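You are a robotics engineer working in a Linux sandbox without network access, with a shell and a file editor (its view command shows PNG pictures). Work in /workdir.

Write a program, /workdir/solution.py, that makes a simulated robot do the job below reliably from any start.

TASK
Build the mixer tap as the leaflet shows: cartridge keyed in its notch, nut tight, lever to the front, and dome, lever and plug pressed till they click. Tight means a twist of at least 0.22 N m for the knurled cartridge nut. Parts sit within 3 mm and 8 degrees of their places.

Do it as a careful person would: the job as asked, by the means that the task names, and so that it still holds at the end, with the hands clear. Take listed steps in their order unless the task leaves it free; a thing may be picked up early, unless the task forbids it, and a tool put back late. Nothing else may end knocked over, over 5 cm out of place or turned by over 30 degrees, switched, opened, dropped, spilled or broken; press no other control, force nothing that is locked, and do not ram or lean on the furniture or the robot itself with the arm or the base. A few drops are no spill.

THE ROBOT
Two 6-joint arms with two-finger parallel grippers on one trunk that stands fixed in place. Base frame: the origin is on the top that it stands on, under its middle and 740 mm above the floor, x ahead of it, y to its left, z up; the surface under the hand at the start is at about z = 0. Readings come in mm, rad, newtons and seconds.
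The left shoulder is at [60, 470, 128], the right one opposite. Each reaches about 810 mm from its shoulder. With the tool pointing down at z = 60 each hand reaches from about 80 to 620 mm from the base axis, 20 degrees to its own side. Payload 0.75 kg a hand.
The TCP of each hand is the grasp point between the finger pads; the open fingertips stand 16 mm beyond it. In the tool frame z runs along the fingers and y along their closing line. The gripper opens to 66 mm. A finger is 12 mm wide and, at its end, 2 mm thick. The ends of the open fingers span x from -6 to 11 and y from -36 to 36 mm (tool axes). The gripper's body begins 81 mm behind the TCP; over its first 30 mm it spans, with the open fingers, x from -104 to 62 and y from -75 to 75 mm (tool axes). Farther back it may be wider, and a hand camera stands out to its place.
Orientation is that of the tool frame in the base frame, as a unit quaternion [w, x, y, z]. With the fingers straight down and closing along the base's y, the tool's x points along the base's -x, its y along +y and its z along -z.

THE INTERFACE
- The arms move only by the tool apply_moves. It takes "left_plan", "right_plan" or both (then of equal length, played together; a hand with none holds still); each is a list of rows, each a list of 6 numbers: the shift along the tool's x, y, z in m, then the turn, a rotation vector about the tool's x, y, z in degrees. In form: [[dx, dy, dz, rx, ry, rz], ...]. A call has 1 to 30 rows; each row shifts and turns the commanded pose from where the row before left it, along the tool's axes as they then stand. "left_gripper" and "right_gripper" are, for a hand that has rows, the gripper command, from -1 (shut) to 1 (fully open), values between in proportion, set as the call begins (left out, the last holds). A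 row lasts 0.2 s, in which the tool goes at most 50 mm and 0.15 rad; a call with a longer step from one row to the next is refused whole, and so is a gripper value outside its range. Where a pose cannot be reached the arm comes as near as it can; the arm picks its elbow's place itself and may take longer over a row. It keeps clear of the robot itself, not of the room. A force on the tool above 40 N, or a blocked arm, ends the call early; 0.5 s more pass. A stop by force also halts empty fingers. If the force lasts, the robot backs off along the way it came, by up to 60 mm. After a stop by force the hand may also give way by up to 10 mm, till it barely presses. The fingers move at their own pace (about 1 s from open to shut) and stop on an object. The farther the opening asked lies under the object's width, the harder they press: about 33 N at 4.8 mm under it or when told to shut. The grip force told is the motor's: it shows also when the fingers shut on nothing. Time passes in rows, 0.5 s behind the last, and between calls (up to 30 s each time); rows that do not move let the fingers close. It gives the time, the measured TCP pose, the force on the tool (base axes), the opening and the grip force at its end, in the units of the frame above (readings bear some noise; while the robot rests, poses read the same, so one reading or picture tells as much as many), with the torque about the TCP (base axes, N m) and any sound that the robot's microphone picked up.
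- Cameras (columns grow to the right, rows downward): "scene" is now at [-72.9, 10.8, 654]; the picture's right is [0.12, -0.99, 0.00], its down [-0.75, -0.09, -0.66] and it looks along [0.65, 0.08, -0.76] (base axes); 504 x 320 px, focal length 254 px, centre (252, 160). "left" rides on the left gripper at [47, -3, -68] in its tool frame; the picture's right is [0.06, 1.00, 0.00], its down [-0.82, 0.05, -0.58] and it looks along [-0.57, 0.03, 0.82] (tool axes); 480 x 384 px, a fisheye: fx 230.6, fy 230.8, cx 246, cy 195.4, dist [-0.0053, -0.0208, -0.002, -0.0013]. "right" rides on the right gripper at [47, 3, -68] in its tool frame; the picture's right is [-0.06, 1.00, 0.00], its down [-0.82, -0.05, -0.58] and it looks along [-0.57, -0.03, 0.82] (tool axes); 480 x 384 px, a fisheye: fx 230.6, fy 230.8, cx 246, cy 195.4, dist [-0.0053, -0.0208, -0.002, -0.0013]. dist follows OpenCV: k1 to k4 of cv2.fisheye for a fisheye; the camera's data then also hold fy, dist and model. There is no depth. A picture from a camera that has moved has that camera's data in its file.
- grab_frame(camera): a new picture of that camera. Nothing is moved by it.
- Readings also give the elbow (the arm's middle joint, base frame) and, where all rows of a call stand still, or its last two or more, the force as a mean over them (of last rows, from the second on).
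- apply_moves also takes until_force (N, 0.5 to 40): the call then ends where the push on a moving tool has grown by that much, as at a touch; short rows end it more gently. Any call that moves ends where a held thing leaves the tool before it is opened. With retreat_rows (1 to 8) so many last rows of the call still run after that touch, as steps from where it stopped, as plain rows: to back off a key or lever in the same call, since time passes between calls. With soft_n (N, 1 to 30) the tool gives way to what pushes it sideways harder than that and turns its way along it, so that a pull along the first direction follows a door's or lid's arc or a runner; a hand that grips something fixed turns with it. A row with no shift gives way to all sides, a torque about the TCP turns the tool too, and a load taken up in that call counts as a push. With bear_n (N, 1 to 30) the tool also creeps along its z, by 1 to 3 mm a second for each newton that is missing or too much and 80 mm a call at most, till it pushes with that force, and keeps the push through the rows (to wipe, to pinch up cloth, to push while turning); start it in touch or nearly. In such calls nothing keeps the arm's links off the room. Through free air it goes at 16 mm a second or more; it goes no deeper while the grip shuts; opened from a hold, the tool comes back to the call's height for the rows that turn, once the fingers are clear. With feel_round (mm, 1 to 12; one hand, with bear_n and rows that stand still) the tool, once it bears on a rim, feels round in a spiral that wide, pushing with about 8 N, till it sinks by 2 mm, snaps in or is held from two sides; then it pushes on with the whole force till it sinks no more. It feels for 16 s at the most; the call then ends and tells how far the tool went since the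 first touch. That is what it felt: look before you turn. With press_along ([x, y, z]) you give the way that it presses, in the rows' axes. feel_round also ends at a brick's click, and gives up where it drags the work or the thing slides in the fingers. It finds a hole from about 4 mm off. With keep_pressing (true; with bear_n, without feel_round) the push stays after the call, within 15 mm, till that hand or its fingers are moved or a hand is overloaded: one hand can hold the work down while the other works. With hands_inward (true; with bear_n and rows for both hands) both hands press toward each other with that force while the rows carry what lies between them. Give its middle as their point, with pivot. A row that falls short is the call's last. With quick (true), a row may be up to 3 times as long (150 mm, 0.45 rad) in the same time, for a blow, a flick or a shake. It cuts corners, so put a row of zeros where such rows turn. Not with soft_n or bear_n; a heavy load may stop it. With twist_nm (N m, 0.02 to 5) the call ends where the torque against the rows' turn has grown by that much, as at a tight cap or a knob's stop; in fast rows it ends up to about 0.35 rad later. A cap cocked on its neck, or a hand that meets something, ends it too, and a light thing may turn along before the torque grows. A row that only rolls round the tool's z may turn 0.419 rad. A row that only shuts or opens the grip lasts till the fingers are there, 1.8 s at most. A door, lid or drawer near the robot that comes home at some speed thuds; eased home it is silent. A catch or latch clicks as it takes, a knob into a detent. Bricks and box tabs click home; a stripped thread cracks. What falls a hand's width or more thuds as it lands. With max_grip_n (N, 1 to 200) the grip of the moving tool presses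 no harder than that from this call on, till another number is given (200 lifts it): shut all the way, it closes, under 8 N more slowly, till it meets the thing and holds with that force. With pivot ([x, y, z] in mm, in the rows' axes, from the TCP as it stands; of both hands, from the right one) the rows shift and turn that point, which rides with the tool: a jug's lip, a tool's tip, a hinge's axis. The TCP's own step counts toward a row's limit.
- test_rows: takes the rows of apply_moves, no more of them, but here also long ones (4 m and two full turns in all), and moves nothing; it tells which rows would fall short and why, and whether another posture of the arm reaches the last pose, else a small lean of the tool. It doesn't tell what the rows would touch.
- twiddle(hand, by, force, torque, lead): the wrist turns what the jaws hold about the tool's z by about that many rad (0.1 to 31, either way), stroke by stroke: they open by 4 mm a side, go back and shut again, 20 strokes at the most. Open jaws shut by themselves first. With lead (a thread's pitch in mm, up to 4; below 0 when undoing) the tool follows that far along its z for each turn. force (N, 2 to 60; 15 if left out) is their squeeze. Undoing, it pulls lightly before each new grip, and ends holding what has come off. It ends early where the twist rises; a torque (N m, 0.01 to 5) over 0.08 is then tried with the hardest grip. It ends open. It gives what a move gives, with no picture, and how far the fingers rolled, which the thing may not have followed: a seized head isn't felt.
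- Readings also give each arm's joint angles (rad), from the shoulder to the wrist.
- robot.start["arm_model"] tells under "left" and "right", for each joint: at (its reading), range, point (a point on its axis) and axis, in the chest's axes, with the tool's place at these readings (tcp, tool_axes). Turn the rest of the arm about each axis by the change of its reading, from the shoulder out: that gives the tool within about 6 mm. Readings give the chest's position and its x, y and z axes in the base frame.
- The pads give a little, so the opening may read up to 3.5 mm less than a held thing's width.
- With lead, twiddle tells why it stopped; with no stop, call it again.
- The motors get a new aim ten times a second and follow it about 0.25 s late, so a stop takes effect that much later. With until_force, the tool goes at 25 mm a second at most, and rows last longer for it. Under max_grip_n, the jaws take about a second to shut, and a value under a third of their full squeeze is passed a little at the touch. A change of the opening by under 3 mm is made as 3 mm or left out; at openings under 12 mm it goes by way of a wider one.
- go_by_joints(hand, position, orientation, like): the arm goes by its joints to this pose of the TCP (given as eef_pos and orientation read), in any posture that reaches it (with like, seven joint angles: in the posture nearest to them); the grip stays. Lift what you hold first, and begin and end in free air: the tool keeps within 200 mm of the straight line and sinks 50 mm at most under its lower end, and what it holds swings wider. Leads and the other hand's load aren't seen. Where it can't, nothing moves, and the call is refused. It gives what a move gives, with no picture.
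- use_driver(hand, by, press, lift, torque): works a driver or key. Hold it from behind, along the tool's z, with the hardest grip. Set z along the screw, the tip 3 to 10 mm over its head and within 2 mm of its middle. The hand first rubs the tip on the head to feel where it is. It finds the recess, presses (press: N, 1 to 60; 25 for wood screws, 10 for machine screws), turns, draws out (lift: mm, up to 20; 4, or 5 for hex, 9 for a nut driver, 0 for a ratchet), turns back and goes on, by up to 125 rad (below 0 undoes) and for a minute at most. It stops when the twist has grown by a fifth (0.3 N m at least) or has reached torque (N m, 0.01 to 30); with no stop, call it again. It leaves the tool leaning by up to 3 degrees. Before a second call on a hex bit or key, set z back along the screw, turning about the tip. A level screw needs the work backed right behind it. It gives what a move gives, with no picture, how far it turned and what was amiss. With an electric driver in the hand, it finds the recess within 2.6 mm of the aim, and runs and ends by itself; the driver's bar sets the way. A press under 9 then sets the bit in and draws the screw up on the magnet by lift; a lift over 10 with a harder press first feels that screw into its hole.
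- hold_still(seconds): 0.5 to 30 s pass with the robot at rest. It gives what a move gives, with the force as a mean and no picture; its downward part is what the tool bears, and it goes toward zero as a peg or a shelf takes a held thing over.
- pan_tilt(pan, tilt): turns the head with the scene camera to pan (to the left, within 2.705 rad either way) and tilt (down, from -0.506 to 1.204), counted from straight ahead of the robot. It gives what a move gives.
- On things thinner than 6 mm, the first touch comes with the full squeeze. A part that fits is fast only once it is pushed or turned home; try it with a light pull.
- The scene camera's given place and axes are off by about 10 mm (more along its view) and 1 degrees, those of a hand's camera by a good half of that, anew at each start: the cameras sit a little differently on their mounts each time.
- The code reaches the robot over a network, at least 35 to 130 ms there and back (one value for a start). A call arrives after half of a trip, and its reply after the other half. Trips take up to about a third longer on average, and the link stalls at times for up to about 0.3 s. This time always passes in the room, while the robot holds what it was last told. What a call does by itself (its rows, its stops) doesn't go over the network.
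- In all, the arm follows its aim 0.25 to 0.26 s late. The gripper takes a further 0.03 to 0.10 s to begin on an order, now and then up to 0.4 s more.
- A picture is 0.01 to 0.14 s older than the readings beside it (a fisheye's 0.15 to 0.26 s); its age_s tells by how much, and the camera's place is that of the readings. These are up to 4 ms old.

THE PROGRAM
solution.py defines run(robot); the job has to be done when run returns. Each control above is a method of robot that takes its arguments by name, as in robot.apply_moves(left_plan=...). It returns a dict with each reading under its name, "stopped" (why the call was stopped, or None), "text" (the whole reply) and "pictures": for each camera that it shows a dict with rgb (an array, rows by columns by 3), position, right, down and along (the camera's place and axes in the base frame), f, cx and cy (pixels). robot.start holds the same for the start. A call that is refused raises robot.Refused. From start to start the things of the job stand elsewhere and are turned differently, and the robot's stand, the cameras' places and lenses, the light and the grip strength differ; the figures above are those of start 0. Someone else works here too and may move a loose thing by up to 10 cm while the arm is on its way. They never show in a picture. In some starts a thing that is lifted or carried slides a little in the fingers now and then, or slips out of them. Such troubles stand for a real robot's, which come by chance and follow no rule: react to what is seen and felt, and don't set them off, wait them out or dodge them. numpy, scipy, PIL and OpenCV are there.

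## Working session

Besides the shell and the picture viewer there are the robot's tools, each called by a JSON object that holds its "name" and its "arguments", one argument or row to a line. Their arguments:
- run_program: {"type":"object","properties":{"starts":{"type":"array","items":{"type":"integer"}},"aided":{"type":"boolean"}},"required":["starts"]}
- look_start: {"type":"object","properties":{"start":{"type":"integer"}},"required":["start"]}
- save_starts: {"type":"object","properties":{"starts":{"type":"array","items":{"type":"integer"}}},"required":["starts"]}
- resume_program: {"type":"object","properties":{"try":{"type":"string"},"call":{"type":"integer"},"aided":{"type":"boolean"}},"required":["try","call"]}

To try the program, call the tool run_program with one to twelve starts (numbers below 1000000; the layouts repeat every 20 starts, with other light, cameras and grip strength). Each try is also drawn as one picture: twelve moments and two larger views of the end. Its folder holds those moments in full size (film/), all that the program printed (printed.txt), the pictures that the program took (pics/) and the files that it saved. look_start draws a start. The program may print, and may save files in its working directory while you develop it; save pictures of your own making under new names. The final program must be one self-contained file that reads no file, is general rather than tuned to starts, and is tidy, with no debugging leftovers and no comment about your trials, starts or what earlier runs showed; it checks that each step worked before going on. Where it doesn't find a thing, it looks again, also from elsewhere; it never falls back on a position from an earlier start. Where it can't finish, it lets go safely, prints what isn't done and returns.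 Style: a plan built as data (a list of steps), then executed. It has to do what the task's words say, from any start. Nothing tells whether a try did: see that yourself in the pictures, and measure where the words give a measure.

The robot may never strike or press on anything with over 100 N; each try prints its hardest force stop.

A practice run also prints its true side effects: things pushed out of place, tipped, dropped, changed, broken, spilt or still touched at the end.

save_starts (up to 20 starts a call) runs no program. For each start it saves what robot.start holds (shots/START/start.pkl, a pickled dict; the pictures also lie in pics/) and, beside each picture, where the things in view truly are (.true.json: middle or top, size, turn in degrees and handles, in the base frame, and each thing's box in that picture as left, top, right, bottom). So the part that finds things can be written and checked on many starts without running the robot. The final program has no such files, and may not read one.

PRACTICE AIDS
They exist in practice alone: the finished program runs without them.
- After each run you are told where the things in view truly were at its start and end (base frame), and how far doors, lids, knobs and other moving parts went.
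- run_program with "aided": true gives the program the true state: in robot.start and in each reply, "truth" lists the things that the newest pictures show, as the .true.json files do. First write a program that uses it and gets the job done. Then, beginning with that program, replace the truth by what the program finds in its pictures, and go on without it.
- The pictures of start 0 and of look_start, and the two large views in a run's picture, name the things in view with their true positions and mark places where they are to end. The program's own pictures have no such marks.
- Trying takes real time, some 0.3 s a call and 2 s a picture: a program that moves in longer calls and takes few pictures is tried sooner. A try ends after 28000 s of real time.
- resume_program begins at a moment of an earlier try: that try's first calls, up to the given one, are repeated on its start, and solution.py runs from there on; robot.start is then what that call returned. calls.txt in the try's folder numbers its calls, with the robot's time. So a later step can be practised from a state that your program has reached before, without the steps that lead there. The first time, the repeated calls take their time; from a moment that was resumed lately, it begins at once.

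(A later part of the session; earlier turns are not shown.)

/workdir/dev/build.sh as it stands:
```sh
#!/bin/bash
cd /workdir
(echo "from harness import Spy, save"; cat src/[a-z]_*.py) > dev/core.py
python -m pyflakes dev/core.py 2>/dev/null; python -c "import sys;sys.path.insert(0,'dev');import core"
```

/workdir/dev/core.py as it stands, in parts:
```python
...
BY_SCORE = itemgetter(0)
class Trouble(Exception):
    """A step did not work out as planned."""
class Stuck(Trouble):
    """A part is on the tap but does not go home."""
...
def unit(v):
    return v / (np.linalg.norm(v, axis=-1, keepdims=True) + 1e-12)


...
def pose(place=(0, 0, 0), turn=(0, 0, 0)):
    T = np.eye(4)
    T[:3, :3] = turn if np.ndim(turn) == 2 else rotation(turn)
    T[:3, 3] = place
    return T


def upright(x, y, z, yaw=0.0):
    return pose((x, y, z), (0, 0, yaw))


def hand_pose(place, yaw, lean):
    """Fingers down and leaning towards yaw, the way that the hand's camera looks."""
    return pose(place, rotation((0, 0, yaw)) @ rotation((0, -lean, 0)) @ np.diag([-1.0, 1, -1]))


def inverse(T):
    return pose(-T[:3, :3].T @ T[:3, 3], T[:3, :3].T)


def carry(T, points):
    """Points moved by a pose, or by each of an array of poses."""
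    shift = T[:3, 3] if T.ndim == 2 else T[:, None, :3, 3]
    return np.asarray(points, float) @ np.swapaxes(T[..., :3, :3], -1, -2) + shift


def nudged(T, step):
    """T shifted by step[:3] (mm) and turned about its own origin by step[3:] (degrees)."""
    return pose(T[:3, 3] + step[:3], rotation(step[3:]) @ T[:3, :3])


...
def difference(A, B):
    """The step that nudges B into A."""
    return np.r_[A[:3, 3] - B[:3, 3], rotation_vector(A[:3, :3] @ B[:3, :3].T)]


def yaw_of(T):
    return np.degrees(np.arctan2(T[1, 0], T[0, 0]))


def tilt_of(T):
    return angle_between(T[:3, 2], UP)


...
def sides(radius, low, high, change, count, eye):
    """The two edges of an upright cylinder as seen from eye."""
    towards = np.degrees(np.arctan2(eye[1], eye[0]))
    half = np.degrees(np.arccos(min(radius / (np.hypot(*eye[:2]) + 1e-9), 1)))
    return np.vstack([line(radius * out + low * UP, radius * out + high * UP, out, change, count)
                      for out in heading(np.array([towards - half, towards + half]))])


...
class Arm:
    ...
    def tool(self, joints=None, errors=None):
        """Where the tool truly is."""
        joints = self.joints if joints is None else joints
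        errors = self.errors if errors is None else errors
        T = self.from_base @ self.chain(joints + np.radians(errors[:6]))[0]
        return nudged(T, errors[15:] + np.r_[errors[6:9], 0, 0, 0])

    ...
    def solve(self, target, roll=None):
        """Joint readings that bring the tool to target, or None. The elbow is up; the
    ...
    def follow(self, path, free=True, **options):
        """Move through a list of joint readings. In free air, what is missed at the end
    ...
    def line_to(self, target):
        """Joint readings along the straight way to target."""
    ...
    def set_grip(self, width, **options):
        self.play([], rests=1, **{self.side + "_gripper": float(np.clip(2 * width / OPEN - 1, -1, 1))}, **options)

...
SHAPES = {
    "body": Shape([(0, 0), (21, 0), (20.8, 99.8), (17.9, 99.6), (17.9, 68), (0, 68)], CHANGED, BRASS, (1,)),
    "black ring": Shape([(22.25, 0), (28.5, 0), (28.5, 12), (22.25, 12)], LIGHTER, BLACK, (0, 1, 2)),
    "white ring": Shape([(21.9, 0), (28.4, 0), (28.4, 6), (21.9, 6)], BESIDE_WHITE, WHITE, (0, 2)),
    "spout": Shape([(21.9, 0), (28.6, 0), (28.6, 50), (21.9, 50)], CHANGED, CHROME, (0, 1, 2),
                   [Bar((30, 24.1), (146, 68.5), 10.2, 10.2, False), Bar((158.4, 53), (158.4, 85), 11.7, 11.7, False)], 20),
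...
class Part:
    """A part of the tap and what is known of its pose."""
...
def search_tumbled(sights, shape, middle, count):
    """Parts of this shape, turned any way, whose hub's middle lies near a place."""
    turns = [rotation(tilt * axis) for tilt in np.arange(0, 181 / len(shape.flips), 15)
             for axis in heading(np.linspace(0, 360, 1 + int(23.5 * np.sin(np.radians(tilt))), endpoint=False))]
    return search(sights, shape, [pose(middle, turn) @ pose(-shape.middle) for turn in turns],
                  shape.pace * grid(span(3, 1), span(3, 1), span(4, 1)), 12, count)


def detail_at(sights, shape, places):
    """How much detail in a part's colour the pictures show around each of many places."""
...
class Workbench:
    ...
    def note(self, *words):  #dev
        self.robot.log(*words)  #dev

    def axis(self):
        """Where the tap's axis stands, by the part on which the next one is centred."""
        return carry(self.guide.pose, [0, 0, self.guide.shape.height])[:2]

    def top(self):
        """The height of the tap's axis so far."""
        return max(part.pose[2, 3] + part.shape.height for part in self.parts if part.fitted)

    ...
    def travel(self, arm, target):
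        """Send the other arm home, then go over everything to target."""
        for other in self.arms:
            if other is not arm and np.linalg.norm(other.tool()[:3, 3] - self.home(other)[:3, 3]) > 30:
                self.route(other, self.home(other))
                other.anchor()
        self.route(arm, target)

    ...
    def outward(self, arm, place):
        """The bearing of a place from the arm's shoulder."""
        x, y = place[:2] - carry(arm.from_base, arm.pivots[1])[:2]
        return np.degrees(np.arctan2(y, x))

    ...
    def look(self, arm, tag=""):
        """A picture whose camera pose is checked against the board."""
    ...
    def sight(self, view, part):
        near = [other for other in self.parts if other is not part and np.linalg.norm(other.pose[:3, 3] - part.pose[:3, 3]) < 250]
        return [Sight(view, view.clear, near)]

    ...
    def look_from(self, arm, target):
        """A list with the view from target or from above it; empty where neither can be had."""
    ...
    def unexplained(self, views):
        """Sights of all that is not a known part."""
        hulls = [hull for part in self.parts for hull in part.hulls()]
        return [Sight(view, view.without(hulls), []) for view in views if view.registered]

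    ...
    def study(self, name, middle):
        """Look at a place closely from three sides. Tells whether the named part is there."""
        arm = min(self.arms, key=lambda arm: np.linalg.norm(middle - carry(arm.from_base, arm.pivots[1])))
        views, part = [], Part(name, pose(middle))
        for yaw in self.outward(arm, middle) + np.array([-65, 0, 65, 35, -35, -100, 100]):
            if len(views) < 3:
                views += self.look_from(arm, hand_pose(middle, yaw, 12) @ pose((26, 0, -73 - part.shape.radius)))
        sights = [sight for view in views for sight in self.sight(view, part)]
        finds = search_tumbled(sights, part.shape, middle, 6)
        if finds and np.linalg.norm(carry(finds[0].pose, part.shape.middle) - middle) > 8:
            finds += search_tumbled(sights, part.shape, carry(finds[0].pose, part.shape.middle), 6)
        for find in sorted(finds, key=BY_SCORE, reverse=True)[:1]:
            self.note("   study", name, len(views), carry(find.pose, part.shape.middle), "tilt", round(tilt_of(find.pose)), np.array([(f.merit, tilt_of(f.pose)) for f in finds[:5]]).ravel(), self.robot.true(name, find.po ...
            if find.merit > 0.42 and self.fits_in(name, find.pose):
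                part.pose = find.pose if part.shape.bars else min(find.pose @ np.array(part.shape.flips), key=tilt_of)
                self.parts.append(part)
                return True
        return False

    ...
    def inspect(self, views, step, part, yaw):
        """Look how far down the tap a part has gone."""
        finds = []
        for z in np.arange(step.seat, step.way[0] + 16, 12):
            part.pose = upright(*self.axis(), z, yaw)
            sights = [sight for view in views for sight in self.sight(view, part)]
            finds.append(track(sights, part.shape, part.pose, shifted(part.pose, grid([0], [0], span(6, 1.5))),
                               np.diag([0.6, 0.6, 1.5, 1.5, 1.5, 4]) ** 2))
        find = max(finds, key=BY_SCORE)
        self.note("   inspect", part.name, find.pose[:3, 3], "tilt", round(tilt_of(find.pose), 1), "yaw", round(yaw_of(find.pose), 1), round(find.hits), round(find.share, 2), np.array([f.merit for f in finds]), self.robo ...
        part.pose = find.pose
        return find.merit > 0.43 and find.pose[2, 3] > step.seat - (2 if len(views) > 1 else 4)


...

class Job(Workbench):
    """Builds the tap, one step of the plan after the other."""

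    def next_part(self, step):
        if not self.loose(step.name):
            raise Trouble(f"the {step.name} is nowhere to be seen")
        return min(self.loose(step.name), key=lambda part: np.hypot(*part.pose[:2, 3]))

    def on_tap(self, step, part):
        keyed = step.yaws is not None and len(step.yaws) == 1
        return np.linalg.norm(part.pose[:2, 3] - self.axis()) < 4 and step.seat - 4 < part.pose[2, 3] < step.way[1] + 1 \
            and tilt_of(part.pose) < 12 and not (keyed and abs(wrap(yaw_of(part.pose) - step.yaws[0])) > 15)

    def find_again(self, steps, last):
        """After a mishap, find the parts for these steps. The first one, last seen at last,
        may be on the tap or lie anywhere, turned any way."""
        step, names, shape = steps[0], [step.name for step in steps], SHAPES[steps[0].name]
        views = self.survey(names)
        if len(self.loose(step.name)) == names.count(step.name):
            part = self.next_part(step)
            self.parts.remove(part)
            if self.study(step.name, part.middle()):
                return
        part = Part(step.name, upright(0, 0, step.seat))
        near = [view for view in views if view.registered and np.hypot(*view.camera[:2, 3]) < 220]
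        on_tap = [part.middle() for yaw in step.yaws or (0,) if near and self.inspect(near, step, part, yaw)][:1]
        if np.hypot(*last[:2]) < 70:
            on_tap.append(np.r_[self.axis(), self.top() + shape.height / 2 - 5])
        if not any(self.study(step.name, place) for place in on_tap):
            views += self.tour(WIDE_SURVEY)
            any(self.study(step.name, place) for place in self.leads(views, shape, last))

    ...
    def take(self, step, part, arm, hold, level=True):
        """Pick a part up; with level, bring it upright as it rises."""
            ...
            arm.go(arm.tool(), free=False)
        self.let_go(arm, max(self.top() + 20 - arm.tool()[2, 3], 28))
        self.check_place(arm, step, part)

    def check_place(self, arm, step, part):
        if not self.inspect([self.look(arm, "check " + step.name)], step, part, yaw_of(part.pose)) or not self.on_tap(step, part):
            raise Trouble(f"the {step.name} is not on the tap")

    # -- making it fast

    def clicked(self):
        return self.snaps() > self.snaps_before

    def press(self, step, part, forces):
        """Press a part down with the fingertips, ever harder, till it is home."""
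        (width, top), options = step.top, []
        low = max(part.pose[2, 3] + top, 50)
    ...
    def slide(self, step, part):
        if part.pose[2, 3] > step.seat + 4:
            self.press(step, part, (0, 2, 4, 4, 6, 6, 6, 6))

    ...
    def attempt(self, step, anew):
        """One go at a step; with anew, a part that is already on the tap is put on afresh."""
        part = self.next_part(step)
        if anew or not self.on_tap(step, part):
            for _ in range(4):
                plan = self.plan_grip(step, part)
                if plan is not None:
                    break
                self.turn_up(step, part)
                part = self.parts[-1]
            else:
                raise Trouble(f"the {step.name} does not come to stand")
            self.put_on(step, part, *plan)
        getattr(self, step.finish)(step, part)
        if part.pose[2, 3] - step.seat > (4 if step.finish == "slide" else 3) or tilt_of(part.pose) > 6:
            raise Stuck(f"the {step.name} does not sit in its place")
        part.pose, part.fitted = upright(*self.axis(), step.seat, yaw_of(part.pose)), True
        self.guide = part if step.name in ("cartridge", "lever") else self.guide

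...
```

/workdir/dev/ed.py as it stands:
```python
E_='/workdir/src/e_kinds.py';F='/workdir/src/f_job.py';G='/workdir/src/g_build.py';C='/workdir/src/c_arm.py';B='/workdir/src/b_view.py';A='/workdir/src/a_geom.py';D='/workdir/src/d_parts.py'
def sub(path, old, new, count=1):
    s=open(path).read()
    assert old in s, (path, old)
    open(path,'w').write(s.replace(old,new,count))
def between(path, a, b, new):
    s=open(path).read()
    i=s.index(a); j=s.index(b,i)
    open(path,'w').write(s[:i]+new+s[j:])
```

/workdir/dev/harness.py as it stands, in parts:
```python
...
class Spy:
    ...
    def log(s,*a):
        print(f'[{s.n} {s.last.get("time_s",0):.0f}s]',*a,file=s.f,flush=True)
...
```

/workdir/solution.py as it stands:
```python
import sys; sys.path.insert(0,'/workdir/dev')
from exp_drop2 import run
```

```bash
cd /workdir; python - <<'E'
import sys,re; sys.path.insert(0,'dev')
from ed import *
between(F,"        sights, doubtful = self.unexplained(views), []","    def study(",'''        sights, finds, given = self.unexplained(views), [], []
        merits = detail_at(sights, shape, places) * np.exp(-np.linalg.norm((places - last)[:, :2], axis=1) / 250)
        for rank, k in enumerate(np.argsort(-merits)[:80]):
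            finds = sorted(finds + search_tumbled(sights, shape, places[k], 2)[:1], key=BY_SCORE)
            self.note("   lead", places[k], round(merits[k], 3), *[(round(float(f.merit), 2), carry(f.pose, shape.middle), round(tilt_of(f.pose))) for f in finds[-1:]])  #dev
            if finds and finds[-1].merit > max(0.5 - 0.012 * rank, 0.28) and len(given) < 6:
                lead = carry(finds.pop().pose, shape.middle)
                if all(np.linalg.norm(lead - other) > 12 for other in given):
                    given.append(lead)
                    yield lead

''')
E
bash dev/build.sh; grep -h "inspect black" runs/03[1-4]*/log.txt runs/029*/log.txt | cut -c1-170 | head -30
```

```text
[70 94s]    inspect black ring [-0.11  0.01 24.36] tilt 1.7 yaw -5.9 30 0.53 [0.5  0.48 0.29 0.26 0.27 0.22 0.2  0.22 0.17 0.14] | ERR [-0.3  1.   0.4] tilt 0
[69 93s]    inspect black ring [-0.56  0.18 25.2 ] tilt 1.8 yaw -5.6 33 0.56 [0.53 0.45 0.29 0.31 0.31 0.32 0.21 0.19 0.17 0.11] | ERR [-0.7  0.3  1.2] tilt 0
[66 88s]    inspect black ring [ 0.04  0.5  28.63] tilt 0.5 yaw -11.7 27 0.44 [0.42 0.42 0.32 0.26 0.35 0.32 0.24 0.24 0.13 0.14] | ERR [0.1 0.5 4.6] tilt 0
[70 88s]    inspect black ring [ 0.06 -0.11 23.54] tilt 1.6 yaw -6.3 34 0.56 [0.53 0.4  0.32 0.25 0.34 0.34 0.2  0.21 0.22 0.16] | ERR [-0.1 -0.1 -0.5] tilt 0
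[68 90s]    inspect black ring [-0.37  0.86 26.6 ] tilt 1.5 yaw -5.7 36 0.57 [0.53 0.54 0.28 0.17 0.19 0.22 0.18 0.16 0.14 0.09] | ERR [-0.5  1.   2.6] tilt 0
[65 92s]    inspect black ring [-0.14  0.72 25.46] tilt 1.2 yaw -5.0 29 0.45 [0.43 0.42 0.25 0.21 0.31 0.25 0.2  0.17 0.16 0.09] | ERR [-0.2  0.8  1.5] tilt 0
[100 131s]    inspect black ring [-0.45  0.61 24.3 ] tilt 0.4 yaw 0.2 288 0.68 [0.68 0.68 0.35 0.26 0.31 0.29 0.27 0.25 0.23 0.23] | ERR [-0.4  0.6  0.3] tilt 0
[69 92s]    inspect black ring [ 0.5   0.69 25.2 ] tilt 1.4 yaw -4.9 28 0.45 [0.43 0.41 0.32 0.21 0.29 0.3  0.28 0.29 0.25 0.22] | ERR [-0.4  0.7  1.2] tilt 0
[67 93s]    inspect black ring [-0.3   0.2  24.39] tilt 1.2 yaw -4.6 31 0.48 [0.46 0.38 0.34 0.24 0.31 0.24 0.23 0.27 0.31 0.2 ] | ERR [-0.4  0.2  0.4] tilt 0
[88 119s]    inspect black ring [ 0.14 -0.12 15.88] tilt 0.2 yaw -0.0 135 0.3 [0.3  0.29 0.26 0.21 0.29 0.3  0.27 0.25 0.24 0.24] | ERR [ 12.1 -85.1  -3.1] tilt 15
[208 375s]    inspect black ring [ 0.59 -0.29 16.03] tilt 0.8 yaw -0.2 129 0.3 [0.29 0.25 0.24 0.21 0.27 0.28 0.27 0.27 0.25 0.23] | ERR [ 12.5 -85.3  -3. ] tilt 15
[323 608s]    inspect black ring [-0.16  0.05 16.15] tilt 0.3 yaw 0.1 143 0.33 [0.32 0.26 0.26 0.21 0.28 0.28 0.26 0.29 0.25 0.23] | ERR [ 11.9 -85.   -2.8] tilt 15
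[440 849s]    inspect black ring [-0.18  0.02 74.42] tilt 1.6 yaw 0.0 123 0.3 [0.29 0.27 0.25 0.21 0.3  0.28 0.27 0.27 0.24 0.22] | ERR [ 11.9 -85.1  55.4] tilt 15
[521 982s]    inspect black ring [ 0.14 -0.26 21.33] tilt 0.3 yaw 29.1 31 0.52 [0.5  0.38 0.39 0.25 0.33 0.34 0.24 0.31 0.25 0.22] | ERR [ 0.1 -0.2 -2.7] tilt 0
[131 179s]    inspect black ring [ 0.41  0.48 24.62] tilt 0.9 yaw -9.7 28 0.46 [0.44 0.43 0.34 0.23 0.31 0.26 0.21 0.21 0.24 0.24] | ERR [0.4 0.6 0.6] tilt 180
```

```bash
cd /workdir; sed -n 745,765p runs/034_start5/log.txt | cut -c1-220; sed -n 803,840p runs/034_start5/log.txt | grep -v route | cut -c1-200 | tail -22
```

```text
[610 1098s]     down 98 [  0.05   0.06 100.11] tilt 0.1 yaw -10.6 F [ 3.07 -8.07  0.3 ] w 54.5
[611 1099s]     down 98 [ 0.25 -0.38 98.84] tilt 0.3 yaw -10.7 F [ 3.36 -6.67  0.8 ] w 54.5
[612 1101s]     down 70 [ 0.51 -0.81 69.91] tilt 0.2 yaw -10.7 F [ 0.01 -1.3   3.2 ] w 54.5
[613 1102s]     down 50 [ 0.29 -0.13 51.23] tilt 0.1 yaw -10.5 F [-0.08 -2.7   3.5 ] w 54.5
[616 1104s] look 199 check white ring (90, 0.71) [ 0.07 -0.1  -0.09  0.04 -0.02  0.02]
[616 1104s]    inspect white ring [-1.01  1.8  43.49] tilt 2.6 yaw -10.5 39 0.66 [0.62 0.62 0.34 0.29 0.29 0.29 0.21 0.26 0.24] | ERR [-1.1  1.9  7.5] tilt 0
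[616 1104s] route left [  3.02  -6.45 162.49] room 20 top 162
[618 1107s] look 200 press white ring (94, 0.73) [ 0.01  0.04 -0.08 -0.09 -0.06 -0.01]
[618 1107s]    axis body [ 0.05 -0.23 23.98] 93 0.7
[622 1113s]    press 0 [-0.92  0.32 45.32] [-0.79  1.55  1.42] 48.1
[623 1114s]    press 2 [ 0.21  0.58 40.06] [-0.31  0.94  1.95] 48.1
[624 1115s]    press 4 [-0.17  1.55 37.65] [ 3.39 -7.32 -0.36] 48.1
[625 1117s]    press 4 [-0.75  1.35 38.39] [-0.69  0.62 -3.01] 48.1
[626 1118s]    press 6 [-0.5   1.26 38.85] [-0.19  0.05 -2.1 ] 48.1
[627 1120s]    press 6 [-0.36  1.25 39.32] [-0.98  1.35 -3.02] 48.1
[628 1121s]    press 6 [-0.01  1.12 40.32] [ 1.02 -1.29 -1.51] 48.1
[629 1122s]    press 6 [ 0.11  0.97 40.72] [ 0.13  0.1  -1.82] 48.1
[633 1126s] look 201 check white ring (93, 0.77) [-0.   -0.05 -0.02  0.01 -0.01  0.  ]
[633 1126s]    inspect white ring [-0.29  0.81 40.57] tilt 1.2 yaw -10.5 45 0.86 [0.79 0.81 0.49 0.28 0.3  0.22 0.31 0.3  0.23] | ERR [-0.3  0.9  4.6] tilt 0
[633 1126s] TROUBLE white ring the white ring does not sit in its place
[635 1128s] route left [-40. 330. 260.] room 99 top 260
[695 1221s] look 219 hold white ring (49, 0.75) [ 0.06  0.03 -0.11  0.01 -0.03 -0.03]
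[695 1221s]    hold 56.2 [ 1.68  0.06  3.04  0.19  7.71 -0.17] 31 0.67 0.63 tilt 8.0 | ERR [ 0.2  0.6 -2.9] tilt 2
[697 1223s] look 220 hold white ring (76, 0.79) [-0.16 -0.06 -0.02 -0.    0.05  0.04]
[697 1223s]    hold 56.2 [-0.29  0.42  0.01 -0.17 -0.72  0.18] 26 0.57 0.54 tilt 1.0 | ERR [ 0.6  1.3 -3.5] tilt 6
[699 1226s] look 221 hold white ring (73, 0.93) [-0.02  0.04  0.13 -0.03  0.03  0.  ]
[699 1226s]    hold 56.2 [-1.63  0.33 -1.96 -0.06 -7.96  0.05] 51 0.52 0.51 tilt 8.4 | ERR [-0.3  1.  -0.5] tilt 7
[699 1226s]    axis body [ 0.08 -0.01 24.05] 64 0.59
[702 1229s] look 222 hold white ring (86, 0.89) [ 0.21  0.01 -0.03 -0.06 -0.04  0.  ]
[702 1229s]    hold 56.2 [ 0.06 -0.11 -0.11  0.13  0.15 -0.1 ] 49 0.5 0.48 tilt 0.1 | ERR [-0.   1.2 -0.5] tilt 2
[702 1229s]    axis body [-0.01  0.4  24.02] 58 0.74
[703 1230s]     over [ -0.3    1.05 127.17] tilt 0.8 yaw 22.8 F [2.73 7.92 1.9 ] w 56.2
[704 1231s]     down 119 [  0.17  -0.04 122.49] tilt 0.4 yaw 22.5 F [0.18 2.6  5.1 ] w 56.2
[705 1232s]     down 119 [ -0.1    0.11 119.03] tilt 0.1 yaw 22.5 F [-0.6   0.29  2.7 ] w 56.2
[706 1233s]     down 112 [ -0.08   0.28 110.87] tilt 0.3 yaw 22.5 F [1.09 1.61 3.2 ] w 56.2
[707 1233s] look 223 hold white ring (81, 0.86) [-0.01 -0.06  0.12  0.04 -0.02  0.01]
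[707 1233s]    hold 56.2 [ 0.04 -0.29 -0.66 -0.22 -3.9   0.15] 33 0.57 0.54 tilt 3.7 | ERR [-0.   0.1 -0.4] tilt 2
[708 1234s]     down 98 [ 0.11 -0.59 96.93] tilt 0.2 yaw 22.6 F [-2.65 -5.62 -0.8 ] w 56.2
[709 1236s]     down 70 [ 0.37  0.12 69.95] tilt 0.2 yaw 22.6 F [1.08 2.31 1.3 ] w 56.2
[710 1237s]     down 50 [ 0.06  0.66 48.1 ] tilt 0.1 yaw 22.9 F [0.6  0.31 1.8 ] w 56.2
[713 1240s] look 224 check white ring (86, 0.9) [-0.11 -0.04 -0.03  0.01  0.05 -0.  ]
[713 1240s]    inspect white ring [-0.4  -0.46 39.94] tilt 1.7 yaw 22.9 45 0.8 [0.74 0.76 0.3  0.29 0.38 0.25 0.21 0.21 0.24] | ERR [-0.4 -1.5  3.9] tilt 0
[713 1240s] CHECKPOINT step2 call 713
```

```bash
cd /workdir; python - <<'E'
import sys,re; sys.path.insert(0,'dev')
from ed import *
between(F,"    def study(","        sights = [sight for view in views for sight in self.sight(view, part)]\n        finds = search_tumbled",'''    def look_round(self, part):
        """Close views of a part's place from three sides."""
        views, middle = [], part.middle()
        arm = min(self.arms, key=lambda arm: np.linalg.norm(middle - carry(arm.from_base, arm.pivots[1])))
        for yaw in self.outward(arm, middle) + np.array([-65, 0, 65, 35, -35, -100, 100]):
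            if len(views) < 3:
                views += self.look_from(arm, hand_pose(middle, yaw, 12) @ pose((26, 0, -73 - part.shape.radius)))
        return views

    def study(self, name, middle):
        """Look at a place closely. Tells whether the named part is there."""
        part = Part(name, pose(middle - SHAPES[name].middle))
        views = self.look_round(part)
''')
between(G,"    def check_place(","    # -- making it fast",'''    def check_place(self, arm, step, part):
        """Look whether a part is on the tap: from where the hand is, and in doubt from all round."""
        def shown_by(views):
            return self.inspect(views, step, part, yaw) and self.on_tap(step, part)

        yaw = yaw_of(part.pose)
        if not shown_by([self.look(arm, "check " + step.name)]) and not shown_by(self.look_round(part)):
            raise Trouble(f"the {step.name} is not on the tap")

''')
sub(G,'''        if part.pose[2, 3] - step.seat > (4 if step.finish == "slide" else 3) or tilt_of(part.pose) > 6:
            raise Stuck(f"the {step.name} does not sit in its place")
''','''        if not seated(step, part):
            if not self.inspect(self.look_round(part), step, part, yaw_of(part.pose)) or not seated(step, part):
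                raise Stuck(f"the {step.name} does not sit in its place")
''')
sub(G,"class Job(Workbench):",'''def seated(step, part):
    return part.pose[2, 3] - step.seat < (4 if step.finish == "slide" else 3) and tilt_of(part.pose) < 6


class Job(Workbench):''')
sub(G,"        if part.pose[2, 3] > step.seat + 4:\n","        if not seated(step, part):\n")
sub(F,'''        """Look how far down the tap a part has gone."""
        finds = []
''','''        """Look how far down the tap a part has gone. Tells whether it is seen there."""
        if not views:
            return False
        finds = []
''')
sub(G,"if near and self.inspect(near,","if self.inspect(near,")
E
bash dev/build.sh; cat > dev/exp_inject.py <<'E'
"""Practice only: lets parts fall on the way to the tap, to exercise the recovery."""
import core
from core import *
from harness import *
P=1.0; ONLY=None; SEED=0
class Clumsy(Job):
    def put_on(self,step,part,arm,hold,end):
        n=sum(p.fitted for p in self.parts)
        done=self.__dict__.setdefault('dropped',set())
        rng=np.random.default_rng([int(abs(self.arms[0].rest[0])*1e4),n,SEED])
        if n in done or rng.random()>P or (ONLY and step.name not in ONLY): return core.Job0.put_on(self,step,part,arm,hold,end)
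        done.add(n)
        self.take(step,part,arm,hold)
        a=arm.tool()@part.in_hand;b=upright(*self.axis(),self.top()+22,end)
        d=difference(b,a);mid=nudged(a,d*rng.uniform(0.1,0.95));mid[2,3]=b[2,3]
        while arm.solve(mid@inverse(part.in_hand)) is None: mid=nudged(mid,difference(b,mid)*.3)
        self.travel(arm,mid@inverse(part.in_hand))
        self.note('DROP',step.name,mid[:3,3])
        T=nudged(arm.tool(),np.r_[unit(d[:3]*[1,1,0])*15,0,0,0])
        arm.follow(arm.line_to(T),**{arm.side+'_gripper':1.0})
        arm.lost=True;part.pose=arm.tool()@part.in_hand
        raise Trouble('dropped on purpose')
core.Job0=core.Job;core.Job=Clumsy;core.ATTEMPTS=4
run=core.run
E
cat > dev/inj.sh <<'E'
#!/bin/bash
# usage: inj.sh "python list or None" P SEED
cd /workdir; bash dev/build.sh
printf "import sys; sys.path.insert(0,'/workdir/dev')\nimport exp_inject as e\ne.ONLY=$1;e.P=${2:-1};e.SEED=${3:-0}\nrun=e.run\n" > solution.py
E
cat > dev/sum.sh <<'E'
#!/bin/bash
# usage: sum.sh RUN [width]
cd /workdir/runs; for d in $1*; do echo "== $d"; grep "DROP\|TROUBLE\|study\|turn up\|put down\|left the tool\|Traceback" $d/log.txt | sed 's/^\[\([0-9]*\) [0-9]*s\] */\1 /; s/\[ *\([0-9]\.[0-9]*\) [^]]*\] | ERR/\1 ERR/' | tr -s ' ' | cut -c1-${2:-130} | head -${3:-30}; tail -1 $d/printed.txt | grep -i "stopped\|error" | cut -c1-150; done
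E
bash dev/inj.sh "['spout','cartridge']"
```

```text
(no output)
```

{"name": "run_program", "arguments": {
  "starts": [0,1,4,12],
  "aided": true
}}

```text
start 0: the program ran to its end; ended at 915 s after 641 calls; force stops 0; side effects: none; picture: runs/037_start0/film.png
truly, at the start (base frame, mm): black base ring middle [245.0, 145.0, 26.0], turned -90.0 degrees; white slide ring middle [245.0, 240.0, 23.0], turned -90.0 degrees; white slide ring middle [330.0, 200.0, 23.0], turned -90.0 degrees; swivel spout middle [420.0, 187.0, 60.0], turned 90.0 degrees; blue tap cartridge middle [244.0, -116.0, 47.0], turned -55.0 degrees; knurled cartridge nut middle [245.0, -210.0, 22.0], turned -90.0 degrees; chrome dome middle [330.0, -125.0, 35.0], turned -90.0 degrees; tap lever middle [420.0, -93.0, 37.0], turned 0.0 degrees; red lever plug middle [341.0, -234.0, 19.0], turned -95.0 degrees; tap body middle [275.0, 10.0, 68.0], turned -90.0 degrees; tap parts board middle [330.0, 10.0, 28.0], turned -90.0 degrees; mixer tap leaflet middle [619.0, -17.0, 133.0], turned -78.0 degrees; folded blue t-shirt middle [391.0, -447.0, 29.0], turned -89.0 degrees; blue work t-shirt middle [378.0, 479.0, 54.0], its own corners (two of the hem, then the upper outer ends) [[467.0, 449.0, 2.0], [418.0, 468.0, 1.0], [481.0, 540.0, 16.0], [451.0, 522.0, 5.0]], the middle of its top edge [349.0, 484.0, 98.0], 10% lying open; folded blue t-shirt middle [397.0, -443.0, 9.0], turned -91.0 degrees
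truly, at the end (base frame, mm): black base ring middle [275.0, 10.0, 30.0], turned -99.0 degrees; white slide ring middle [275.0, 9.0, 95.0], turned -113.0 degrees; white slide ring middle [275.0, 10.0, 39.0], turned -68.0 degrees; swivel spout middle [273.0, -61.0, 84.0], turned -91.0 degrees; chrome dome middle [275.0, 10.0, 122.0], turned -81.0 degrees; tap lever middle [238.0, 10.0, 167.0], turned -91.0 degrees; red lever plug middle [275.0, 9.0, 173.0], turned -74.0 degrees; blue work t-shirt middle [378.0, 479.0, 54.0], its own corners (two of the hem, then the upper outer ends) [[467.0, 449.0, 2.0], [418.0, 468.0, 1.0], [481.0, 540.0, 16.0], [451.0, 522.0, 5.0]], the middle of its top edge [349.0, 484.0, 98.0], 10% lying open; folded blue t-shirt middle [391.0, -447.0, 29.0], turned -89.0 degrees; folded blue t-shirt middle [397.0, -443.0, 9.0], turned -91.0 degrees; tap body middle [275.0, 10.0, 68.0], turned -90.0 degrees; tap parts board middle [330.0, 10.0, 28.0], turned -90.0 degrees
spout: dropped on purpose
cartridge: dropped on purpose

start 1: the program ran to its end; ended at 1340 s after 839 calls; force stops 0; side effects: none; picture: runs/037_start1/film.png
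truly, at the start (base frame, mm): black base ring middle [245.0, 145.0, 26.0], turned -90.0 degrees; white slide ring middle [245.0, 240.0, 23.0], turned -90.0 degrees; white slide ring middle [330.0, 200.0, 23.0], turned -90.0 degrees; swivel spout middle [420.0, 187.0, 60.0], turned 90.0 degrees; blue tap cartridge middle [244.0, -116.0, 47.0], turned -55.0 degrees; knurled cartridge nut middle [227.0, -204.0, 22.0], turned 39.0 degrees; chrome dome middle [330.0, -125.0, 35.0], turned -90.0 degrees; tap lever middle [420.0, -93.0, 37.0], turned 0.0 degrees; red lever plug middle [330.0, -215.0, 19.0], turned -90.0 degrees; tap body middle [275.0, 10.0, 68.0], turned -90.0 degrees; tap parts board middle [330.0, 10.0, 28.0], turned -90.0 degrees; mixer tap leaflet middle [602.0, 69.0, 133.0], turned -94.0 degrees; folded blue t-shirt middle [391.0, -447.0, 29.0], turned -89.0 degrees; folded blue t-shirt middle [397.0, -443.0, 9.0], turned -91.0 degrees; blue work t-shirt middle [378.0, 479.0, 54.0], its own corners (two of the hem, then the upper outer ends) [[467.0, 449.0, 2.0], [418.0, 468.0, 1.0], [481.0, 540.0, 16.0], [451.0, 522.0, 5.0]], the middle of its top edge [349.0, 484.0, 98.0], 10% lying open
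truly, at the end (base frame, mm): black base ring middle [275.0, 10.0, 30.0], turned -95.0 degrees; white slide ring middle [275.0, 9.0, 95.0], turned -70.0 degrees; white slide ring middle [275.0, 10.0, 39.0], turned -77.0 degrees; swivel spout middle [274.0, -62.0, 84.0], turned -91.0 degrees; chrome dome middle [275.0, 10.0, 122.0], turned -82.0 degrees; tap lever middle [238.0, 10.0, 167.0], turned -90.0 degrees; red lever plug middle [275.0, 10.0, 173.0], turned -63.0 degrees; blue work t-shirt middle [378.0, 479.0, 54.0], its own corners (two of the hem, then the upper outer ends) [[467.0, 449.0, 2.0], [418.0, 468.0, 1.0], [481.0, 540.0, 16.0], [451.0, 522.0, 5.0]], the middle of its top edge [349.0, 484.0, 98.0], 10% lying open; folded blue t-shirt middle [391.0, -447.0, 29.0], turned -89.0 degrees; folded blue t-shirt middle [397.0, -443.0, 9.0], turned -91.0 degrees; tap body middle [275.0, 10.0, 68.0], turned -90.0 degrees; tap parts board middle [330.0, 10.0, 28.0], turned -90.0 degrees
spout: dropped on purpose
cartridge: dropped on purpose

start 4: the program ran to its end; ended at 608 s after 361 calls; force stops 0; side effects: none; picture: runs/037_start4/film.png
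truly, at the start (base frame, mm): black base ring middle [245.0, 95.0, 26.0], turned -90.0 degrees; white slide ring middle [245.0, 190.0, 23.0], turned -90.0 degrees; white slide ring middle [330.0, 150.0, 23.0], turned -90.0 degrees; swivel spout middle [420.0, 137.0, 60.0], turned 90.0 degrees; blue tap cartridge middle [233.0, -144.0, 47.0], turned -167.0 degrees; knurled cartridge nut middle [245.0, -260.0, 22.0], turned -90.0 degrees; chrome dome middle [320.0, -158.0, 35.0], turned -52.0 degrees; tap lever middle [420.0, -143.0, 37.0], turned 0.0 degrees; red lever plug middle [335.0, -246.0, 19.0], turned 59.0 degrees; tap body middle [275.0, -40.0, 68.0], turned -90.0 degrees; tap parts board middle [330.0, -40.0, 28.0], turned -90.0 degrees; mixer tap leaflet middle [640.0, -6.0, 133.0], turned -88.0 degrees; folded blue t-shirt middle [391.0, -497.0, 29.0], turned -89.0 degrees; folded blue t-shirt middle [397.0, -493.0, 9.0], turned -91.0 degrees; blue work t-shirt middle [378.0, 429.0, 54.0], its own corners (two of the hem, then the upper outer ends) [[467.0, 399.0, 2.0], [418.0, 418.0, 1.0], [481.0, 490.0, 16.0], [451.0, 472.0, 5.0]], the middle of its top edge [348.0, 434.0, 98.0], 10% lying open
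truly, at the end (base frame, mm): black base ring middle [275.0, -40.0, 30.0], turned -94.0 degrees; white slide ring middle [242.0, 191.0, 23.0], turned -82.0 degrees; white slide ring middle [275.0, -40.0, 39.0], turned -98.0 degrees; swivel spout middle [327.0, 88.0, 35.0], turned 146.0 degrees; blue tap cartridge middle [233.0, -144.0, 47.0], turned -167.0 degrees; knurled cartridge nut middle [245.0, -260.0, 22.0], turned -90.0 degrees; chrome dome middle [320.0, -158.0, 35.0], turned -52.0 degrees; tap lever middle [420.0, -143.0, 37.0], turned 0.0 degrees; red lever plug middle [335.0, -246.0, 19.0], turned 59.0 degrees; blue work t-shirt middle [378.0, 429.0, 54.0], its own corners (two of the hem, then the upper outer ends) [[467.0, 399.0, 2.0], [418.0, 418.0, 1.0], [481.0, 490.0, 16.0], [451.0, 472.0, 5.0]], the middle of its top edge [348.0, 434.0, 98.0], 10% lying open; folded blue t-shirt middle [391.0, -497.0, 29.0], turned -89.0 degrees; folded blue t-shirt middle [397.0, -493.0, 9.0], turned -91.0 degrees; tap body middle [275.0, -40.0, 68.0], turned -90.0 degrees; tap parts board middle [330.0, -40.0, 28.0], turned -90.0 degrees
spout: dropped on purpose
spout: a pose is out of reach
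spout: a pose is out of reach
spout: a pose is out of reach
Stopped: the spout could not be fitted. Not done: spout, white ring, cartridge, nut, dome, lever, plug, pointing the spout

start 12: the program ran to its end; ended at 1747 s after 1185 calls; force stops 1, the hardest at 43 N; side effects: none; picture: runs/037_start12/film.png
truly, at the start (base frame, mm): black base ring middle [245.0, 195.0, 26.0], turned -90.0 degrees; white slide ring middle [245.0, 290.0, 23.0], turned -90.0 degrees; white slide ring middle [330.0, 250.0, 23.0], turned -90.0 degrees; swivel spout middle [420.0, 237.0, 60.0], turned 90.0 degrees; blue tap cartridge middle [244.0, -66.0, 47.0], turned -55.0 degrees; knurled cartridge nut middle [245.0, -160.0, 22.0], turned -90.0 degrees; chrome dome middle [330.0, -75.0, 35.0], turned -90.0 degrees; tap lever middle [420.0, -43.0, 37.0], turned 0.0 degrees; red lever plug middle [336.0, -159.0, 19.0], turned 77.0 degrees; tap body middle [275.0, 60.0, 68.0], turned -90.0 degrees; tap parts board middle [330.0, 60.0, 28.0], turned -90.0 degrees; mixer tap leaflet middle [591.0, 21.0, 133.0], turned -95.0 degrees; folded blue t-shirt middle [391.0, -397.0, 29.0], turned -89.0 degrees; folded blue t-shirt middle [397.0, -393.0, 9.0], turned -91.0 degrees; blue work t-shirt middle [378.0, 529.0, 54.0], its own corners (two of the hem, then the upper outer ends) [[467.0, 499.0, 2.0], [418.0, 518.0, 1.0], [481.0, 590.0, 16.0], [451.0, 572.0, 5.0]], the middle of its top edge [349.0, 534.0, 98.0], 10% lying open
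truly, at the end (base frame, mm): black base ring middle [275.0, 59.0, 30.0], turned -96.0 degrees; white slide ring middle [275.0, 58.0, 95.0], turned -23.0 degrees; white slide ring middle [275.0, 59.0, 39.0], turned -96.0 degrees; swivel spout middle [273.0, -12.0, 84.0], turned -91.0 degrees; chrome dome middle [275.0, 59.0, 122.0], turned -88.0 degrees; tap lever middle [237.0, 59.0, 167.0], turned -90.0 degrees; red lever plug middle [274.0, 59.0, 173.0], turned 81.0 degrees; blue work t-shirt middle [378.0, 529.0, 54.0], its own corners (two of the hem, then the upper outer ends) [[467.0, 499.0, 2.0], [418.0, 518.0, 1.0], [481.0, 590.0, 16.0], [451.0, 572.0, 5.0]], the middle of its top edge [349.0, 534.0, 98.0], 10% lying open; folded blue t-shirt middle [391.0, -397.0, 29.0], turned -89.0 degrees; folded blue t-shirt middle [397.0, -393.0, 9.0], turned -91.0 degrees; tap body middle [275.0, 59.0, 68.0], turned -90.0 degrees; tap parts board middle [330.0, 60.0, 28.0], turned -90.0 degrees
spout: dropped on purpose
spout: the spout has slipped out of the hand
cartridge: dropped on purpose
cartridge: the cartridge does not come to stand
cartridge: the cartridge does not go on
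```

```bash
cd /workdir; bash dev/sum.sh 037 150 40
```

```text
== 037_start0
115 DROP spout [123.83 90.32 146.1 ]
116 TROUBLE spout dropped on purpose
195 study spout 3 [-4.89 95.65 41.36] tilt 90 0.6 ERR [0. 0.3 0.7] tilt 90 dyaw -0
195 turn up spout left cost 131 tilt 90 lean 40 room [0.99 3.08 0.99]
215 put down spout [155.63 200.98 28.73] tilt 25 lean 35
229 study spout 3 [140.41 204.58 47.09] tilt 25 0.7 ERR [-0.4 -0.3 -0.1] tilt 25 dyaw -0
326 DROP cartridge [ -3.76 -16.44 145.19]
327 TROUBLE cartridge dropped on purpose
372 study cartridge 3 [ -3.5 -17.5 158.96] tilt 0 0.63 ERR [-0.5 0.3 -0. ] tilt 0 dyaw 0
== 037_start1
148 DROP spout [ 41.57 30.1 147.12]
149 TROUBLE spout dropped on purpose
194 study spout 3 [-12.57 14.15 118.26] tilt 119 0.23 ERR [ 60.6 -59.3 139.6] tilt 98 dyaw -154
236 study spout 3 [-51.95 23.91 76.32] tilt 115 0.25 ERR [ 23. -25.8 47.7] tilt 98 dyaw -132
243 study spout 3 [-10.76 177.36 46.38] tilt 98 0.57 ERR [ 1. 0.4 -1. ] tilt 98 dyaw -0
243 turn up spout left cost 124 tilt 98 lean 49 room [ 4.64 3.46 11.96]
262 put down spout [150.91 250.79 31.56] tilt 26 lean 35
275 study spout 3 [145.86 246.19 44.2 ] tilt 20 0.67 ERR [ 0.6 -0. -0.8] tilt 20 dyaw 0
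380 DROP cartridge [-10.95 -47.69 145.32]
381 TROUBLE cartridge dropped on purpose
426 study cartridge 3 [ 2.03 -3.46 90.28] tilt 172 0.21 ERR [-33.8 108.3 62. ] tilt 90 dyaw 105
466 study cartridge 3 [ 35.65 -107.99 28.93] tilt 89 0.57 ERR [0.7 1.5 2.9] tilt 90 dyaw -93
466 turn up cartridge right cost 193 tilt 89 lean 6 room [0.83 8.87 8.38]
484 put down cartridge [ 3.5 -128.24 29. ] tilt 90 lean 5
500 study cartridge 3 [ -27.61 -120.71 28.73] tilt 90 0.54 ERR [ 0.3 -0.9 2.7] tilt 90 dyaw 92
500 turn up cartridge left cost 95 tilt 90 lean 55 room [ 6.74 12.57 6.71]
517 put down cartridge [ -30. -120. 11.7] tilt 0 lean 33
535 study cartridge 3 [ -28.71 -119.9 47.01] tilt 0 0.58 ERR [0.5 0.1 0. ] tilt 0 dyaw -1
== 037_start12
150 DROP spout [108.4 79.17 146.6 ]
151 TROUBLE spout dropped on purpose
229 study spout 3 [ 68.92 101.45 41.56] tilt 90 0.63 ERR [ 0. -0.3 0.2] tilt 90 dyaw -0
229 turn up spout left cost 126 tilt 90 lean 34 room [12.2 2.47 6.62]
249 put down spout [ 69.83 138.27 52.28] tilt 38 lean 43
263 study spout 3 [ 40.54 150.65 43.87] tilt 97 0.66 ERR [0.3 0. 0.5] tilt 96 dyaw -0
263 turn up spout left cost 116 tilt 97 lean 49 room [10.13 3.46 7.26]
281 >> apply_moves {} stopped in row 3 (left hand): the held thing left the tool; the commanded pose is now the measured one | stopped in row 3 (left 
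281 TROUBLE spout the spout has slipped out of the hand
360 study spout 3 [ 24.79 167.9 46.73] tilt 106 0.63 ERR [ 0.5 -0.5 0.3] tilt 105 dyaw 0
360 turn up spout left cost 129 tilt 106 lean 54 room [15.04 1.16 19.49]
380 put down spout [ 92.17 136.63 40.84] tilt 33 lean 35
394 study spout 3 [ 90.66 151.1 46.57] tilt 25 0.69 ERR [-0.6 0.1 0.3] tilt 25 dyaw 0
477 DROP cartridge [-13.58 -56.64 145.98]
478 TROUBLE cartridge dropped on purpose
525 study cartridge 3 [ 2.49 -2.96 89.97] tilt 173 0.19 ERR [ 45.3 126.8 62. ] tilt 90 dyaw 134
563 study cartridge 3 [ -39.34 -129.53 29.19] tilt 90 0.61 ERR [0. 0.1 0.3] tilt 90 dyaw -90
563 turn up cartridge right cost 131 tilt 90 lean 26 room [6.44 1.82 3.68]
581 put down cartridge [ 4.33 -123.38 28.92] tilt 90 lean 24
598 study cartridge 3 [ -30.27 -121.71 28.88] tilt 90 0.64 ERR [-0.1 0.2 0.5] tilt 90 dyaw -91
598 turn up cartridge left cost 180 tilt 90 lean 8 room [7.78 1.51 5.75]
617 put down cartridge [154.36 236.88 28.93] tilt 90 lean 5
632 study cartridge 3 [119.71 245.55 29.56] tilt 90 0.62 ERR [-0.5 -3.4 1.4] tilt 90 dyaw 89
632 turn up cartridge left cost 169 tilt 90 lean 5 room [22.57 1.51 9.53]
647 put down cartridge [151.24 225.36 28.94] tilt 90 lean 3
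662 study cartridge 3 [118.39 239.34 29.59] tilt 90 0.57 ERR [-1.8 -1.1 3.5] tilt 90 dyaw 88
662 turn up cartridge left cost 103 tilt 90 lean 26 room [10.65 12.2 3.27]
678 put down cartridge [143.55 235.4 15.59] tilt 13 lean 52
695 study cartridge 3 [143.6 232.67 47.66] tilt 1 0.58 ERR [-0.8 -1.5 0.7] tilt 0 dyaw -39
695 TROUBLE cartridge the cartridge does not come to stand
740 study cartridge 3 [143.66 232.72 47.65] tilt 1 0.59 ERR [-0.8 -1.6 0.7] tilt 0 dyaw -42
858 TROUBLE cartridge the cartridge does not go on
905 study cartridge 3 [ -1.3 -1.83 150.49] tilt 1 0.66 ERR [-0.8 -0.1 0.4] tilt 2 dyaw -0
== 037_start4
119 DROP spout [ 80.87 59.53 145.72]
120 TROUBLE spout dropped on purpose
198 study spout 3 [100.04 74.65 44.37] tilt 83 0.62 ERR [-0.9 0.3 0.7] tilt 83 dyaw 0
198 turn up spout left cost 122 tilt 83 lean 31 room [ 8.23 1.16 11.53]
199 TROUBLE spout a pose is out of reach
276 study spout 3 [99.99 74.54 44.41] tilt 83 0.62 ERR [-0.9 0.3 0.8] tilt 83 dyaw 0
276 turn up spout left cost 122 tilt 83 lean 31 room [ 8.43 1.16 11.54]
277 TROUBLE spout a pose is out of reach
354 study spout 3 [100.21 74.47 44.07] tilt 83 0.62 ERR [-0.6 0.2 0.5] tilt 83 dyaw 0
354 turn up spout left cost 122 tilt 83 lean 31 room [ 8.51 1.16 11.18]
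355 TROUBLE spout a pose is out of reach
Stopped: the spout could not be fitted. Not done: spout, white ring, cartridge, nut, dome, lever, plug, pointing the spout
```

```bash
cd /workdir; ls; wc -l src/*; ls runs | tail -20; cat dev/inj.sh dev/stub.sh dev/sum.sh dev/build.sh
```

```text
dev
old
pics
runs
shots
solution.py
src
start0
  123 src/a_geom.py
  194 src/b_view.py
  320 src/c_arm.py
   58 src/d_parts.py
  331 src/e_kinds.py
  313 src/f_job.py
  510 src/g_build.py
    7 src/head.txt
 1856 total
032_start0
032_start11
032_start6
033_start0
033_start1
033_start2
033_start3
034_start5
034_start8
035_start9
036_start0
036_start1
036_start12
036_start16
036_start4
036_start6
037_start0
037_start1
037_start12
037_start4
#!/bin/bash
# usage: inj.sh "python list or None" P SEED
cd /workdir; bash dev/build.sh
printf "import sys; sys.path.insert(0,'/workdir/dev')\nimport exp_inject as e\ne.ONLY=$1;e.P=${2:-1};e.SEED=${3:-0}\nrun=e.run\n" > solution.py
#!/bin/bash
cd /workdir; bash dev/build.sh
printf "import sys; sys.path.insert(0,'/workdir/dev')\nfrom core import run\n" > solution.py
#!/bin/bash
# usage: sum.sh RUN [width]
cd /workdir/runs; for d in $1*; do echo "== $d"; grep "DROP\|TROUBLE\|study\|turn up\|put down\|left the tool\|Traceback" $d/log.txt | sed 's/^\[\([0-9]*\) [0-9]*s\] */\1 /; s/\[ *\([0-9]\.[0-9]*\) [^]]*\] | ERR/\1 ERR/' | tr -s ' ' | cut -c1-${2:-130} | head -${3:-30}; tail -1 $d/printed.txt | grep -i "stopped\|error" | cut -c1-150; done
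#!/bin/bash
cd /workdir
(echo "from harness import Spy, save"; cat src/[a-z]_*.py) > dev/core.py
python -m pyflakes dev/core.py 2>/dev/null; python -c "import sys;sys.path.insert(0,'dev');import core"
```

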